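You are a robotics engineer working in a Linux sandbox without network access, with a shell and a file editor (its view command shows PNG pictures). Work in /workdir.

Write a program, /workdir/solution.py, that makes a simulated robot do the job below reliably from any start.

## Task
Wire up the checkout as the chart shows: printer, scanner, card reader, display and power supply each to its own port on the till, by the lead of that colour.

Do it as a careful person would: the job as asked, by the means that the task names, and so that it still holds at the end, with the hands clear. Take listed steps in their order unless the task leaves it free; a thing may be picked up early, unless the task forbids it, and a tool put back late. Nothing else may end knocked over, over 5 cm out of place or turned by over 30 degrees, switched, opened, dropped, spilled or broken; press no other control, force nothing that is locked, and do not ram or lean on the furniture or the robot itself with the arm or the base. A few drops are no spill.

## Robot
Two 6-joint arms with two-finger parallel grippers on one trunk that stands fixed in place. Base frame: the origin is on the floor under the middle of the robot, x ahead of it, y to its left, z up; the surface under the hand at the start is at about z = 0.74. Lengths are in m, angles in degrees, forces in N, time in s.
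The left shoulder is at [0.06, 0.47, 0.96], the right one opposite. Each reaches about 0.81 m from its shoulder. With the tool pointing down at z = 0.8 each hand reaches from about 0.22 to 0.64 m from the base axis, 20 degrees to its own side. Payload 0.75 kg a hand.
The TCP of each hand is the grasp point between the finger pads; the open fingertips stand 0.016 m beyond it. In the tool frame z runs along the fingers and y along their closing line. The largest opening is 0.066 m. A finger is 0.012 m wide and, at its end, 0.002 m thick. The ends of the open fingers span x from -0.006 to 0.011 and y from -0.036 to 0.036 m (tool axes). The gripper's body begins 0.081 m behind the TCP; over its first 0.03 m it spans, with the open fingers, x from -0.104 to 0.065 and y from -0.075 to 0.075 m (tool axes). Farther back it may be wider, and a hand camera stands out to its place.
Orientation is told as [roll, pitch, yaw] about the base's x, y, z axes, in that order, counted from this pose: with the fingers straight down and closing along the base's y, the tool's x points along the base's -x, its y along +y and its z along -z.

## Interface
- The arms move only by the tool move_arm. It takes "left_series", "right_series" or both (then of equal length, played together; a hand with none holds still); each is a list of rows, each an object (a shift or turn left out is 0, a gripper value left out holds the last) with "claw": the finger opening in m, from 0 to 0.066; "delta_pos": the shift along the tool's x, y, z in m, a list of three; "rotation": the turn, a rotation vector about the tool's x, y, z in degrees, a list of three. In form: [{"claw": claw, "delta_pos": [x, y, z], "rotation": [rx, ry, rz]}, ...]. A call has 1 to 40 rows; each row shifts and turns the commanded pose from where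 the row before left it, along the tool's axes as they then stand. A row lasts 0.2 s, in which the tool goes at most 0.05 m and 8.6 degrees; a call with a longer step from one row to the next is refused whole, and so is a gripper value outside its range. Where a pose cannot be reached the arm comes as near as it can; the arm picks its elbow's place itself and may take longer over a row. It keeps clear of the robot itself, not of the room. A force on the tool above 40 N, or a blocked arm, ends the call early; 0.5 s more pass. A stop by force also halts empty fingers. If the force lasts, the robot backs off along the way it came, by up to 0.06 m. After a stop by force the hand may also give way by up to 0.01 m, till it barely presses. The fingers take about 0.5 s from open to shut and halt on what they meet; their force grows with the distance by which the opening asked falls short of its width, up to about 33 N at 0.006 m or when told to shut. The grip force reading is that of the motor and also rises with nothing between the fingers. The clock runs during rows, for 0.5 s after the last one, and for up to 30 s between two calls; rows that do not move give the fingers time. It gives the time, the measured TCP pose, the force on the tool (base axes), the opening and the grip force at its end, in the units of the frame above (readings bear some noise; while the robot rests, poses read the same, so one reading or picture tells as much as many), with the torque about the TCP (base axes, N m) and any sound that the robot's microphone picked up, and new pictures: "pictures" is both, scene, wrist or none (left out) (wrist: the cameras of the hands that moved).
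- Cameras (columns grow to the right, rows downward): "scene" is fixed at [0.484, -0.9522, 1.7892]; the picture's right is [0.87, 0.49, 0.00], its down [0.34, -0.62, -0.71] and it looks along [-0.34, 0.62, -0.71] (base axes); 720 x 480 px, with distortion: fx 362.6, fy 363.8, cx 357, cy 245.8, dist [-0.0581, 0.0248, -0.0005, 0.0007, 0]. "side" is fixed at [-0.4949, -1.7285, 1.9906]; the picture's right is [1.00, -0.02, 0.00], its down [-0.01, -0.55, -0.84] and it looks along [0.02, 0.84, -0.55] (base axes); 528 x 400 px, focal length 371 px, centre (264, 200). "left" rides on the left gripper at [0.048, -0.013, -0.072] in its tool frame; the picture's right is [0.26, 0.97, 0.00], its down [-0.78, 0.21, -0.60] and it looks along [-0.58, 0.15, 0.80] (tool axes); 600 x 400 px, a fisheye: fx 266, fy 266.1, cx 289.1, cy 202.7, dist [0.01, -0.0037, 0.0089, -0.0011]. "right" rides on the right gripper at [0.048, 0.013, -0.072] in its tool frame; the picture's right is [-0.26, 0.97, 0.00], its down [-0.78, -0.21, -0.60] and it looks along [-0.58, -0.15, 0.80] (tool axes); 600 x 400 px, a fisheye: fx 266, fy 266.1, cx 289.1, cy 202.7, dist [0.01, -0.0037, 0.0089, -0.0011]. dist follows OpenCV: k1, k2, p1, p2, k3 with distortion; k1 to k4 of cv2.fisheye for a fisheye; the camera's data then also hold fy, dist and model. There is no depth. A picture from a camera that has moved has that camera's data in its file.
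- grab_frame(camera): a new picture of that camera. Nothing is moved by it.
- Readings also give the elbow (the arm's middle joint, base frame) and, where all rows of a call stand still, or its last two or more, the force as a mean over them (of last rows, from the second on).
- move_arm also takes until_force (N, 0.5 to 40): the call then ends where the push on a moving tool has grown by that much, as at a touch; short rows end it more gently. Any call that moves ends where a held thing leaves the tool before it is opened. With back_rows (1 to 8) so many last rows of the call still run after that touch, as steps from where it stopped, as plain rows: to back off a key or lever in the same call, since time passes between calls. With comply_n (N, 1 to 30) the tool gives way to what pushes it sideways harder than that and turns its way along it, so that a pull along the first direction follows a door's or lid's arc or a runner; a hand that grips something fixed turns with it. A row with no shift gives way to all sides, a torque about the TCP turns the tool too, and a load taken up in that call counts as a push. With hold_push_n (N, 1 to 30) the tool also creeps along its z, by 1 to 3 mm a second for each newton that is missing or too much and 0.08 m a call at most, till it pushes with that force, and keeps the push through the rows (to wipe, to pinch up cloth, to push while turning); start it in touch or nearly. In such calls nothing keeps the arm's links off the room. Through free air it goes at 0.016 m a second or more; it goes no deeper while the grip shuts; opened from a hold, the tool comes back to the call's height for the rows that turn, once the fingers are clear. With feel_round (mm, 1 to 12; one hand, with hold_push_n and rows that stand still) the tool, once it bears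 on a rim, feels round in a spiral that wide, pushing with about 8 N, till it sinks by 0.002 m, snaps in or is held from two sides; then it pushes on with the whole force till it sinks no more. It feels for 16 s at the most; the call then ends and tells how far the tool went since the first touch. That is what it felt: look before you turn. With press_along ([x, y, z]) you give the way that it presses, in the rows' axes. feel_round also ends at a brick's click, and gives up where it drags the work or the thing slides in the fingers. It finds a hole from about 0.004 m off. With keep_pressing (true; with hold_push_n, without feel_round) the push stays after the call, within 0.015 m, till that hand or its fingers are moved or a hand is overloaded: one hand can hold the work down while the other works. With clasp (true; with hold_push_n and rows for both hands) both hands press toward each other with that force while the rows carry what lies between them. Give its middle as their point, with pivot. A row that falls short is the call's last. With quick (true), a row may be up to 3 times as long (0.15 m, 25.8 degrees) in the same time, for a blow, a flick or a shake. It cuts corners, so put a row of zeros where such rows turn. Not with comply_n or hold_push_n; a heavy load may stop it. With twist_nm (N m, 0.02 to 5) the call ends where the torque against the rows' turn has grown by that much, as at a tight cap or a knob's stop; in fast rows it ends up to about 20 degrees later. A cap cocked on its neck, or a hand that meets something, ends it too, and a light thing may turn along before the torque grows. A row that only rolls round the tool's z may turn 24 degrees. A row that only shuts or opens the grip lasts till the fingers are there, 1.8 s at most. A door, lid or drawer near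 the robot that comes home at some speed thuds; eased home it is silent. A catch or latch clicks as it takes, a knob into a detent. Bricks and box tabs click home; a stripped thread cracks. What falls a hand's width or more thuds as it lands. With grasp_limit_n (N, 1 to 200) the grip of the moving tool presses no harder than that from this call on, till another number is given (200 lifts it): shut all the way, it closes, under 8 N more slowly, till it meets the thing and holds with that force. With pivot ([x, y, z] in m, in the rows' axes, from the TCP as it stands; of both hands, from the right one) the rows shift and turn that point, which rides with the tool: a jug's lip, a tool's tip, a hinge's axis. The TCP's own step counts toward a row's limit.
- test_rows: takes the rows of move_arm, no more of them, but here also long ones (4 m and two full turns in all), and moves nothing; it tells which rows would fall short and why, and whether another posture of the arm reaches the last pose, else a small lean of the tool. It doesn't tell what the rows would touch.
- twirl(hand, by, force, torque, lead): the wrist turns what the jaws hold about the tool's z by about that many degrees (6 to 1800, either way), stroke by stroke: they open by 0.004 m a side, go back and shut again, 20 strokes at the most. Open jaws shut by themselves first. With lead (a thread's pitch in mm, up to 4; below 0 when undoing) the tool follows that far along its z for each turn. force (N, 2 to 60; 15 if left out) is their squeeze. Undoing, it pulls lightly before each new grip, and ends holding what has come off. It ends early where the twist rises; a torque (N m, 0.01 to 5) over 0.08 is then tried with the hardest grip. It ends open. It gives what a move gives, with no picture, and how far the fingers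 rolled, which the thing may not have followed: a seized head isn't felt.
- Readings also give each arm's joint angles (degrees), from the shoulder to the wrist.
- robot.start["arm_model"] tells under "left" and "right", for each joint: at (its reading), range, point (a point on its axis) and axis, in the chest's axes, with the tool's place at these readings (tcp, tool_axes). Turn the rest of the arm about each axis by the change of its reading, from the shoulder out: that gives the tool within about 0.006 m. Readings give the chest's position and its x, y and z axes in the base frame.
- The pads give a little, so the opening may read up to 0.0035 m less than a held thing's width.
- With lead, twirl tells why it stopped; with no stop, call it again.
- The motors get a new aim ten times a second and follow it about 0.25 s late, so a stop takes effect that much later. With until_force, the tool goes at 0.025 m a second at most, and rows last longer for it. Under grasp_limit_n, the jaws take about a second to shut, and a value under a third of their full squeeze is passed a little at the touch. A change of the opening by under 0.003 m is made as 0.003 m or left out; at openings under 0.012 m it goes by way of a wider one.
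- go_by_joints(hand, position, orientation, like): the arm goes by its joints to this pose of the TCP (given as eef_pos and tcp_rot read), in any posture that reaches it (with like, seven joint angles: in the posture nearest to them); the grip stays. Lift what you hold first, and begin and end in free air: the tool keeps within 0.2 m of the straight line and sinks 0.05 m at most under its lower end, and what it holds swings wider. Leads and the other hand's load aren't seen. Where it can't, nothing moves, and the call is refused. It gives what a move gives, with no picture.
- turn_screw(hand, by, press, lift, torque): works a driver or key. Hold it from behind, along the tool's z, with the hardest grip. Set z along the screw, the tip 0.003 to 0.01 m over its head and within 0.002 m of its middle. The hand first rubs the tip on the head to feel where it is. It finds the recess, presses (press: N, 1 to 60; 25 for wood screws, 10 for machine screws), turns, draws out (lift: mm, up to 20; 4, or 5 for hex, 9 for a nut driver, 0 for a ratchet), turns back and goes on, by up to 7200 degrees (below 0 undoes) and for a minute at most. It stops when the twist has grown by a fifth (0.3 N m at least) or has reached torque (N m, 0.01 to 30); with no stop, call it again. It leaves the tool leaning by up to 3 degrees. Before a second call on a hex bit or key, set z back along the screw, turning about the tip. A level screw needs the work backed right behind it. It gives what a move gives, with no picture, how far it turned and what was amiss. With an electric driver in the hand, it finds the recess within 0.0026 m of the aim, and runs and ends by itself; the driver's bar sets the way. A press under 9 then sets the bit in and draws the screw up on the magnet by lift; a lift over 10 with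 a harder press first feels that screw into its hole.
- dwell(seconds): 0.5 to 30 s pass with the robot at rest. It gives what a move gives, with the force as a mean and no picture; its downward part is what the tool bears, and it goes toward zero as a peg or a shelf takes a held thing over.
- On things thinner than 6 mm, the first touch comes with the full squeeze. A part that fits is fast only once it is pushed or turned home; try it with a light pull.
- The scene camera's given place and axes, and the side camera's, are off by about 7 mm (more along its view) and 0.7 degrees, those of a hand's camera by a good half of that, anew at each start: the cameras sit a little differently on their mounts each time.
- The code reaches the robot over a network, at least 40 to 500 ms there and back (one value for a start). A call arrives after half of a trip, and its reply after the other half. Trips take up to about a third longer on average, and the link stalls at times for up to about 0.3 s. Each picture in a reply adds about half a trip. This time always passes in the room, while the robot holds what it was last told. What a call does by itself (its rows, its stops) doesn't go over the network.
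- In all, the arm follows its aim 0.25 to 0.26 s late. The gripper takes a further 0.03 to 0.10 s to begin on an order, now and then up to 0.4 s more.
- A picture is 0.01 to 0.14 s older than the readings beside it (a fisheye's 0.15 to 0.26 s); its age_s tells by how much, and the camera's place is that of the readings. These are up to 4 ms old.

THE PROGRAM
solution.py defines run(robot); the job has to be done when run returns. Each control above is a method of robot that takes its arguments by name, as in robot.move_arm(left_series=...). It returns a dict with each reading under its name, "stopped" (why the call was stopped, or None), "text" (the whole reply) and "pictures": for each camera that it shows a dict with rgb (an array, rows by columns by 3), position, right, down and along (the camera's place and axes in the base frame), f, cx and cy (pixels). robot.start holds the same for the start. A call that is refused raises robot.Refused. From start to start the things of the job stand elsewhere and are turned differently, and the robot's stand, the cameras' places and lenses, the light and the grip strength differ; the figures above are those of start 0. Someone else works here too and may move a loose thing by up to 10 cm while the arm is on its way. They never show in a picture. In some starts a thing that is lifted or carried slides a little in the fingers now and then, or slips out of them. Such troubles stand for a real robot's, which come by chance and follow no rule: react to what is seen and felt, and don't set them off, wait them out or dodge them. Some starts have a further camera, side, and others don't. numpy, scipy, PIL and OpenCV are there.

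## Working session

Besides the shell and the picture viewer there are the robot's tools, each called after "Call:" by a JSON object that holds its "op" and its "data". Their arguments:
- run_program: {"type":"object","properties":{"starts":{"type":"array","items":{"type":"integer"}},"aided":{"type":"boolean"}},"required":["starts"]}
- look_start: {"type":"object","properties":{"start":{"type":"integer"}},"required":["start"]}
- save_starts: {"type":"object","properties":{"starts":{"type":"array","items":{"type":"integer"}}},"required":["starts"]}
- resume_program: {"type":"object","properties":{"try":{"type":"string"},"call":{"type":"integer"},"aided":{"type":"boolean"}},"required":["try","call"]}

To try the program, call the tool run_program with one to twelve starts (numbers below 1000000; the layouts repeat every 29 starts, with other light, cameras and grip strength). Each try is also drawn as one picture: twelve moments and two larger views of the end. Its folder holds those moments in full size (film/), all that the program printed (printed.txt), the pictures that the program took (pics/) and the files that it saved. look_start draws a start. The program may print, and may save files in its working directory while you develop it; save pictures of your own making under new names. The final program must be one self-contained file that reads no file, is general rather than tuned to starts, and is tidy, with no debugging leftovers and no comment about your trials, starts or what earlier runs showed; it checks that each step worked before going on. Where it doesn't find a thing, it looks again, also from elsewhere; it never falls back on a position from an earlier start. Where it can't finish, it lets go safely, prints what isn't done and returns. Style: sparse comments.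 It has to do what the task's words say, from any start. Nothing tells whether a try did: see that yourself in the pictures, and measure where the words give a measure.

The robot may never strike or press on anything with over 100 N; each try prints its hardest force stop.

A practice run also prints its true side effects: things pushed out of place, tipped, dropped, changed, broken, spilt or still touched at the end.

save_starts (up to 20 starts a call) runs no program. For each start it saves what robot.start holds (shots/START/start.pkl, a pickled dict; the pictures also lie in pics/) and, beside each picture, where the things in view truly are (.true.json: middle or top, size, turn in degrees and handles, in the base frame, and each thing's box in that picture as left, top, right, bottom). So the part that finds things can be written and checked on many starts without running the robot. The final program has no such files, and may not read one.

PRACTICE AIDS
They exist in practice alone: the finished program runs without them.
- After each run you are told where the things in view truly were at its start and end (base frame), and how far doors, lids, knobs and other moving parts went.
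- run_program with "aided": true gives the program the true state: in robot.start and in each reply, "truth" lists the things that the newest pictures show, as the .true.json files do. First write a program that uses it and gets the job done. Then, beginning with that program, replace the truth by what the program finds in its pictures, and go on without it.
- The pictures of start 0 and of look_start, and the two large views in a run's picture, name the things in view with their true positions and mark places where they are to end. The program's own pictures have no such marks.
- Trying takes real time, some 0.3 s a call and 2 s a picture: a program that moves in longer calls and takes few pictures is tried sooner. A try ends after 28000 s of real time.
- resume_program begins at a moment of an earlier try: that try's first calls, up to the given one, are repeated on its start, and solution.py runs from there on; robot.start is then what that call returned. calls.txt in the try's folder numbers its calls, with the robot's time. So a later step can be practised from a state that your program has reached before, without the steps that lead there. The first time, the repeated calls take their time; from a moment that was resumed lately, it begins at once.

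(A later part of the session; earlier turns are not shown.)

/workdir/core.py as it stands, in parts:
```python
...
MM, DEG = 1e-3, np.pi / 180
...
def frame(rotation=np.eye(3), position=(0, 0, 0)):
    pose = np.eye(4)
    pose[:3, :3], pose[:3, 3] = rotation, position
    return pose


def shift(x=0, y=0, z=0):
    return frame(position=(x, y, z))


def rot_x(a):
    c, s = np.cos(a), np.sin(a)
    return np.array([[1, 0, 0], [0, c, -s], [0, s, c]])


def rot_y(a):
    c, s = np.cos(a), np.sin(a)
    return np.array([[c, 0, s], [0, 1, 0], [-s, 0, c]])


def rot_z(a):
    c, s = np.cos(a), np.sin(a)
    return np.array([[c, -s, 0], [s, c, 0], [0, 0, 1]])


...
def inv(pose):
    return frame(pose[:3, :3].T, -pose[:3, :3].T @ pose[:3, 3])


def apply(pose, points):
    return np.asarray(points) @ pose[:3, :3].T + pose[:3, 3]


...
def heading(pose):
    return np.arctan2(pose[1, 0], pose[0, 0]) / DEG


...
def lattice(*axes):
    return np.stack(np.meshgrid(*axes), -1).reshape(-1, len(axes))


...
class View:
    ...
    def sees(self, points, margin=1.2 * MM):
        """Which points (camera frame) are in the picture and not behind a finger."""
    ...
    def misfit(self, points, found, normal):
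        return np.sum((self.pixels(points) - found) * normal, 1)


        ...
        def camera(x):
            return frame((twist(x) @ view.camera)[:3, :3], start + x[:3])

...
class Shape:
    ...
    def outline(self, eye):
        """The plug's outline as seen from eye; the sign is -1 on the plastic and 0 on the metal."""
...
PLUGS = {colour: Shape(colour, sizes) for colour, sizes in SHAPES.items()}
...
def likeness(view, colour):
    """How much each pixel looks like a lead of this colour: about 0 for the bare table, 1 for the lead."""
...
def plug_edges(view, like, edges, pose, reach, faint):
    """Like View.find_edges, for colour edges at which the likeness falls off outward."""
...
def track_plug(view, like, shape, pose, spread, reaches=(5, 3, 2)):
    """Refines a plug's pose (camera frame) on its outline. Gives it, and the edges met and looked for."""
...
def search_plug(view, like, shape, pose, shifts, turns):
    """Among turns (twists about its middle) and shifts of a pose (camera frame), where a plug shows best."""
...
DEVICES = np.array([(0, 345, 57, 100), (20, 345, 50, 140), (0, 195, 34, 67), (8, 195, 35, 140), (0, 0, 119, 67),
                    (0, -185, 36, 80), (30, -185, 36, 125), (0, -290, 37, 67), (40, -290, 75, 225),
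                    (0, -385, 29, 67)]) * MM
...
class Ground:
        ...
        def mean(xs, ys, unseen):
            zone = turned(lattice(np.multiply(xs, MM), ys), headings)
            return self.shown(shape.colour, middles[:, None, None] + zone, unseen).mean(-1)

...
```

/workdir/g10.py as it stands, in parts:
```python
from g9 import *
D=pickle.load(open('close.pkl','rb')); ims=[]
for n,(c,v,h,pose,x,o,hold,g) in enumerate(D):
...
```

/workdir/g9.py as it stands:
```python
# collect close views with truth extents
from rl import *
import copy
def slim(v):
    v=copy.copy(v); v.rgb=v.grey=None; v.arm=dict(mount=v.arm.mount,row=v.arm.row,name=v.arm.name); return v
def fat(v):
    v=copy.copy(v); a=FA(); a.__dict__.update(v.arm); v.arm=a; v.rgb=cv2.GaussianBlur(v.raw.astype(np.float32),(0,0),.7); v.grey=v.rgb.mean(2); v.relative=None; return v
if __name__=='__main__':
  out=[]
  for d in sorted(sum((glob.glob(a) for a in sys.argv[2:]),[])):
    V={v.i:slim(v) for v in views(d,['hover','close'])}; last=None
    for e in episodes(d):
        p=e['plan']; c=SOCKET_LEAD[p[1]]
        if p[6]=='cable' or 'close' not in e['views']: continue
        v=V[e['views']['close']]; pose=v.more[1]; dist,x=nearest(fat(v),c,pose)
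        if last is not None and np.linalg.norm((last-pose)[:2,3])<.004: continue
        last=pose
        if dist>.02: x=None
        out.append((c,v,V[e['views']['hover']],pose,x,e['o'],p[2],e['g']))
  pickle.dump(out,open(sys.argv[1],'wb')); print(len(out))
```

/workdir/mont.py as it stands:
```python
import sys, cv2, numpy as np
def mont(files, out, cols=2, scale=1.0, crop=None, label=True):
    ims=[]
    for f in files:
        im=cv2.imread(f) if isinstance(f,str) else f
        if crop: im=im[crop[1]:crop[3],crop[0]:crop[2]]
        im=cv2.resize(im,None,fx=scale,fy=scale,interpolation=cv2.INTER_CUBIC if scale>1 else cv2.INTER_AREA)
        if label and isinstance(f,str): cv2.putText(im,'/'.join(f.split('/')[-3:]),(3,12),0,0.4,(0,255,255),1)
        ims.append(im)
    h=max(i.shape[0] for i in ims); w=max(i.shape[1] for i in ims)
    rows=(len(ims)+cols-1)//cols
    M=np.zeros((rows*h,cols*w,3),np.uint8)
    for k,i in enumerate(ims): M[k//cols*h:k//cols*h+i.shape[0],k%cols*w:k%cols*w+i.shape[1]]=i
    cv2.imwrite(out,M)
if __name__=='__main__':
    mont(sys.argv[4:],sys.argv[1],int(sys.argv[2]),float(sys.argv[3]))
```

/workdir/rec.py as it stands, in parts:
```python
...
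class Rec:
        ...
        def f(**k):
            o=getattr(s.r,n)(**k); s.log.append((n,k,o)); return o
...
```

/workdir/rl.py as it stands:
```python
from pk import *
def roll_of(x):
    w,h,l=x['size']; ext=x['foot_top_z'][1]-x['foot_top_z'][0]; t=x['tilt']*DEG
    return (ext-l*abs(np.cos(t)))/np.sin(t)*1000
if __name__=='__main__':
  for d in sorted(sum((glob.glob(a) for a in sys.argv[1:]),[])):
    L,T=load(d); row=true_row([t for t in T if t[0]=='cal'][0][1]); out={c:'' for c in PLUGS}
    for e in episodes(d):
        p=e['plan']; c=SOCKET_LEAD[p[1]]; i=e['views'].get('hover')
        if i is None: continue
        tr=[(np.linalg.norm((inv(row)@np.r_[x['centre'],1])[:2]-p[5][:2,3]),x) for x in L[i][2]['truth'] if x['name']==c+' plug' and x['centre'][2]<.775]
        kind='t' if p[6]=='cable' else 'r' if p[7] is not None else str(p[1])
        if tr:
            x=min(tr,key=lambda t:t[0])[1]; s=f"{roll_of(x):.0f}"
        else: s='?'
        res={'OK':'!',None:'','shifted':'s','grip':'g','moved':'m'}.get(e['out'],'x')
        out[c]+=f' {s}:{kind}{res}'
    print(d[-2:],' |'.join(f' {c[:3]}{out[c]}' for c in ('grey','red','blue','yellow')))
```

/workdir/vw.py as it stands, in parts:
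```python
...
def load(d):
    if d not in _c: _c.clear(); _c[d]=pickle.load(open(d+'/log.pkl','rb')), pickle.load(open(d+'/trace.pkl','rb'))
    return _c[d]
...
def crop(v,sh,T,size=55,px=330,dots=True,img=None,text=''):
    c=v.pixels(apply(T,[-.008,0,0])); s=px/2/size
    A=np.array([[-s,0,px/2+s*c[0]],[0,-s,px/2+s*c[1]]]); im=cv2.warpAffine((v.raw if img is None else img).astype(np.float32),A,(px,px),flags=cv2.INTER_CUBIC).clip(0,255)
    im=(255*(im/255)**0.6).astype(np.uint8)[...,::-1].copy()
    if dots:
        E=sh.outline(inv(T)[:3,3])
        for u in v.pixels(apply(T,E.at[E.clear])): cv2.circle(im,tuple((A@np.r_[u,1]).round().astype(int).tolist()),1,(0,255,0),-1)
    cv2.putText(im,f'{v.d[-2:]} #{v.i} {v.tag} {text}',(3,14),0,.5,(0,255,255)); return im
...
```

View /workdir/v/a.png

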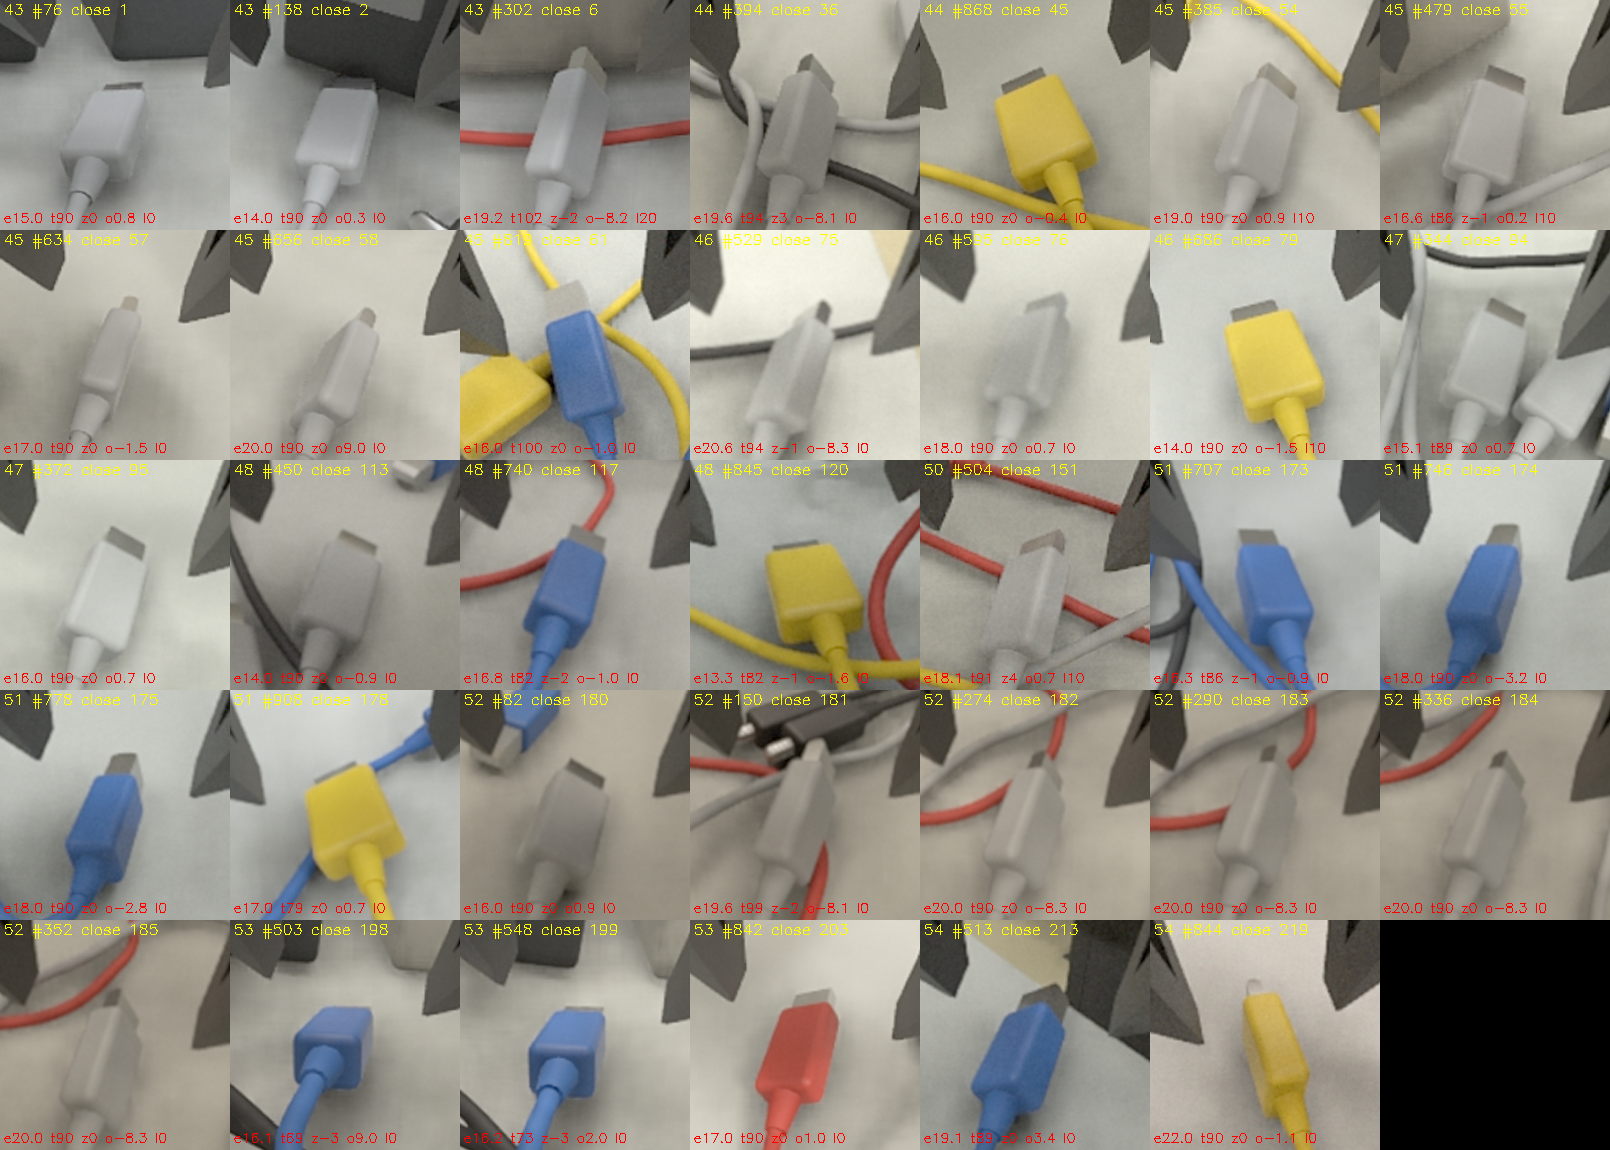

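```bash
cd /workdir && cat > g11.py <<'E'
from g9 import *
import time
def rest(shape,x,y,head,roll=0,pitch=0,lift=0):
    R=rot_z(head*DEG)@rot_y(pitch*DEG)@rot_x(roll*DEG)
    return frame(R,(x,y,np.abs(R[2])@shape.half+lift))@shift(shape.length/2)
def roll_pitch(p):
    y,pi,r=Rotation.from_matrix(p[:3,:3]).as_euler('ZYX',degrees=True); return (r+90)%180-90,pi
def fit(view,like,shape,plug,roll,pitch=0):
    mid=apply(plug,shape.centre); eye=view.camera[:3,3]
    p=rest(shape,*mid[:2],heading(plug),roll,pitch); z=apply(p,shape.centre)[2]
    mid=eye+(mid-eye)*(z-eye[2])/(mid-eye)[2]
    p=rest(shape,*mid[:2],heading(plug),roll,pitch); level=p[:3,:3].T@rot_z(heading(plug)*DEG)
    steps=np.arange(-3,3.1)*MM
    _,pose=search_plug(view,like,shape,inv(view.camera)@p,lattice(steps,steps,[0])@level.T,[np.r_[0,0,0,level[:,2]*a*DEG] for a in (-6,-3,0,3,6)])
    pose,met,sought=track_plug(view,like,shape,pose,np.r_[2,2,2,5,3,3],(5,3,2))
    edges=shape.outline(inv(pose)[:3,3])
    uv,normal,strength=plug_edges(view,like,edges,pose,2,shape.colour=='grey')
    r=view.misfit(apply(pose,edges.at),uv,normal); vis=edges.clear&view.sees(apply(pose,edges.at),.2*MM)
    good=strength/(strength+4)*np.exp(-.5*(r/.8)**2)
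    metal=edges.sign==0
    return view.camera@pose,good[vis&~metal].mean() if (vis&~metal).any() else 0,good[vis&metal].mean() if (vis&metal).any() else 0
if __name__=='__main__':
    D=pickle.load(open('close.pkl','rb')); ims=[]; bad=0; N=0
    for n,(c,v,h,pose,x,o,hold,g) in enumerate(D):
        if x is None or c=='black': continue
        r=roll_of(x); v=fat(v); sh=PLUGS[c]; like=likeness(v,c); t=time.time()
        F=[fit(v,like,sh,pose,ro,pi) for ro,pi in [(r,0) for r in range(-80,91,20)]+[(0,15),(0,-15)]]
        p,a,b=max(F,key=lambda f:f[1]+.4*f[2]); ro,pi=roll_pitch(p); ext=2000*(sh.half_width*abs(np.sin(ro*DEG))+sh.half_height*abs(np.cos(ro*DEG)))
        N+=1
        if r>2000*sh.half_height+2 or abs(ext-r)>2:
            bad+=abs(ext-r)>2
            T=inv(v.camera)@p
            im=crop(v,sh,T,0.035*266/np.linalg.norm(T[:3,3]),200,dots=True,text=f'{n}')
            low=(apply(p,sh.centre)[2]-np.abs(p[2,:3])@sh.half)*1000
            cv2.putText(im,f"e{r:.0f}/{ext:.0f} t{90-x['tilt']:.0f}/{pi:.0f} z{(x['foot_top_z'][0]-.74)*1000:.0f}/{low:.0f}",(3,195),0,.45,(0,0,255))
            cv2.putText(im,f"r{ro:.0f} {a:.2f} {b:.2f}",(3,180),0,.45,(0,0,255) if abs(ext-r)>2 else (255,0,0)); ims.append(im)
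    print(N,len(ims),bad,time.time()-t); mont(ims[:48],'v/a.png',8)
E
python g11.py
```

```text
165 35 3 0.32076191902160645
```

View /workdir/v/a.png

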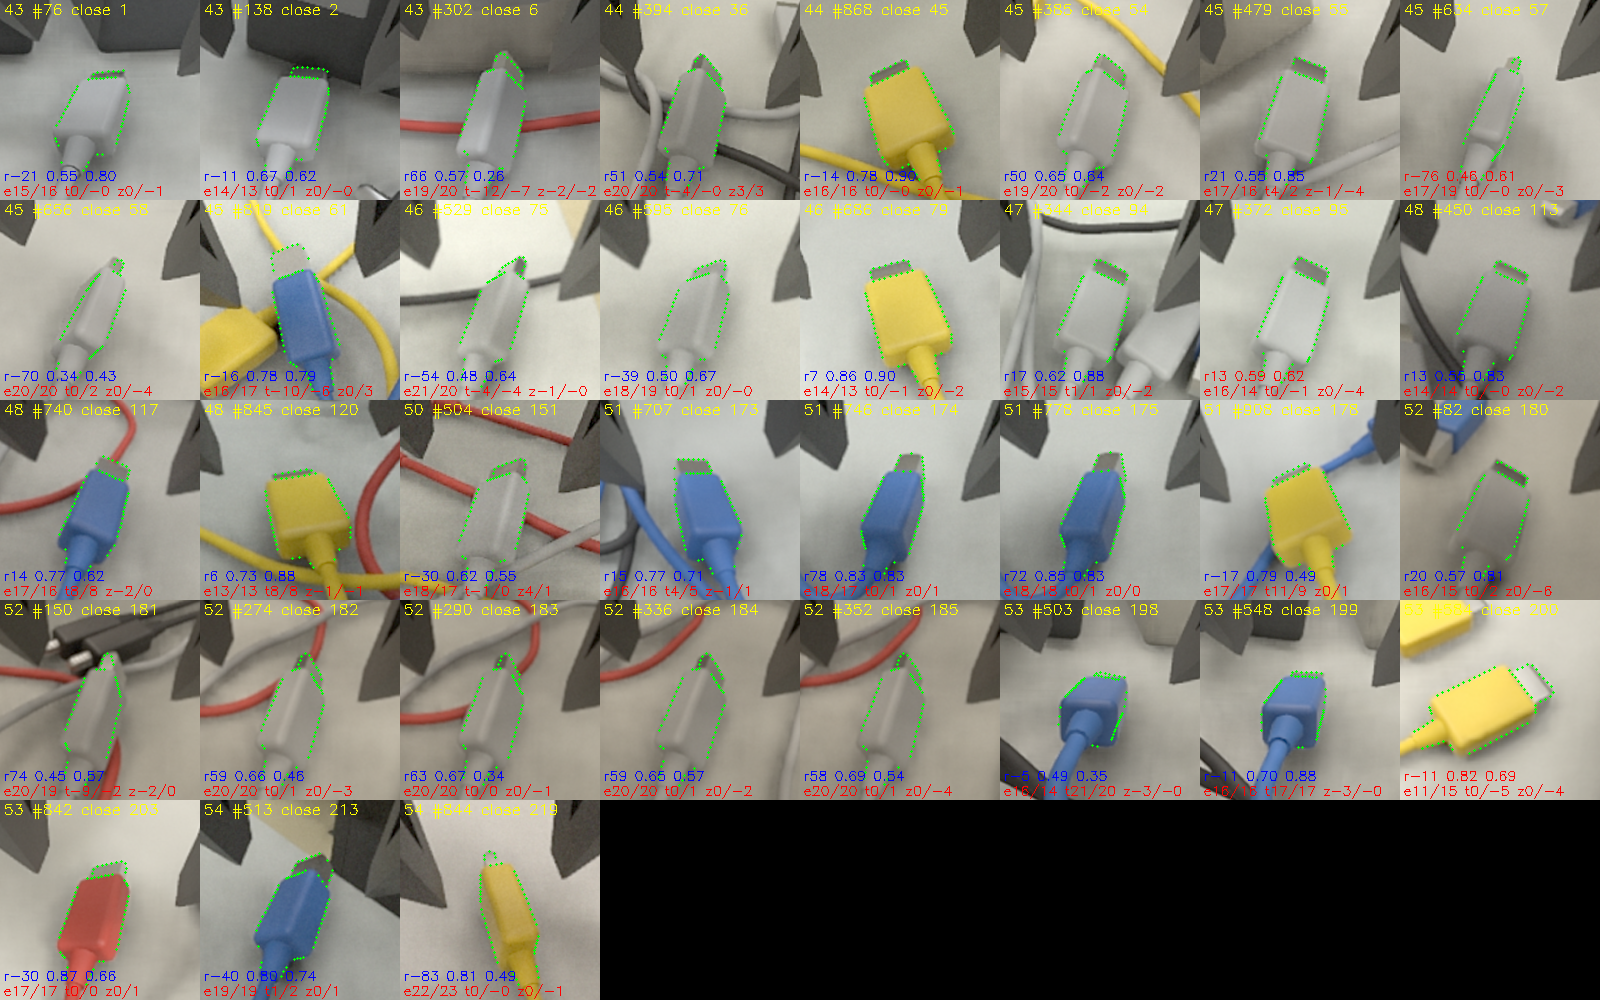

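```bash
cd /workdir && cat > g12.py <<'E'
from vw import *
import glob
ims=[]
for d in ['runs/014_start44','runs/014_start47','runs/014_start45']:
    L,T=load(d); row=[t for t in T if t[0]=='cal'][0][1]; S=L[0][2]['pictures']
    for name in ('scene','side','right'):
        if name not in S: continue
        p=S[name]; R=np.array([p['right'],p['down'],p['along']]); 
        def pix(X):
            c=(apply(row,X)-p['position'])@R.T
            if name=='right':
                r=np.hypot(c[:,0],c[:,1]); a=np.arctan2(r,c[:,2]); return c[:,:2]*(a/r)[:,None]*p['f']+[p['cx'],p['cy']]
            u=c[:,:2]/c[:,2:]; r2=(u**2).sum(1,keepdims=True); k=p.get('dist',[0,0]); return u*(1+k[0]*r2+k[1]*r2**2)*p['f']+[p['cx'],p['cy']]
        c=pix(np.array([[.03,-.29,.1]]))[0]; s=6 if name=='scene' else 8 if name=='side' else 2
        A=np.array([[s,0,260-s*c[0]],[0,s,260-s*c[1]]]); im=cv2.warpAffine((255*(p['rgb'][...,::-1]/255)**.6).astype(np.uint8),A,(520,520),flags=cv2.INTER_CUBIC)
        for x,y,h,z in DEVICES[5:]:
            X=np.array([[x,y-h,0],[x,y-h,z],[x,y+h,z],[x,y+h,0]]); u=(np.c_[pix(X),np.ones(4)]@A.T).astype(np.int32); cv2.polylines(im,[u],False,(0,255,0))
        if name!='right': ims.append(im)
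mont(ims,'v/a.png',3)
E
python g12.py; python tr.py v runs/014_start48 | grep -E "#[0-9]+ [789] " | cut -c1-120;  python tr.py v runs/014_start5[01] | grep -E "#[0-9]+ [789] " | cut -c1-120
```

```text
#71 9 r(-20, -10, 0) 0.3 (-77,70,83) shifted 
#98 9 r(-15, -10, 0) 0.1 (-95,-383,-0) shifted 
#120 9 r(-15, -10, 0) 0.5 (-124,-392,-12) shifted r:force 
#160 9 r(-15, -10, 0) 0.7 (-116,-379,-14) shifted 
#525 7 r(-15, 0, 0) 0.5 (-136,-183,65) shifted 
#547 7 r(-15, 0, 0) 0.9 (-106,-184,16) shifted 
#569 7 r(-15, 0, 0) 1.1 (-109,-184,15) shifted 
#841 8 r(-25, 0, 0) 0.8 (-106,84,58) OK 
#95 9 r(-25, 0, 0) 0.3 (-38,50,81) shifted 
#118 9 r(-15, 0, 0) 0.3 (-168,-419,-115) force 
#130 9 r(-15, -10, 0) 0.2 (-172,-416,-129) shifted 
#162 9 r(-15, 0, 0) 0.9 (-118,-395,-36) shifted 
#182 9 r(-15, 0, 0) 0.9 (-111,-392,-27) shifted 
#202 7 r(-25, 0, 0) 0.9 (-147,-94,100) shifted 
#224 7 r(-20, 0, 0) 0.8 (-91,-155,24) OK 
#644 8 r(-35, 20, 0) 0.1 (-123,150,36) o-21.4 grip 
#674 8 r(-20, 0, 0) 0.9 (-99,32,50) shifted 
#695 8 r(-20, 0, 0) 1.1 (-120,-282,-68) shifted 
#69 9 r(-20, -10, 0) 0.2 (-96,65,111) shifted 
#95 9 r(-20, 0, 0) 0.7 (-110,-398,-23) shifted 
#118 9 r(-20, 0, 0) 0.7 (-110,-396,-23) shifted 
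#658 7 r(-15, -10, 0) 0.5 (-39,-37,95) shifted 
#682 7 r(-25, 0, 0) 1.0 (-102,-23,118) shifted 
#704 7 r(-25, 0, 0) 1.0 (-121,-186,-40) OK 
#884 8 r(-20, 0, 0) 0.9 (-164,63,63) shifted 
#905 8 r(-20, 0, 0) 1.0 (-101,-289,-86) o0.7 o0.7 o0.7 inhand 
```

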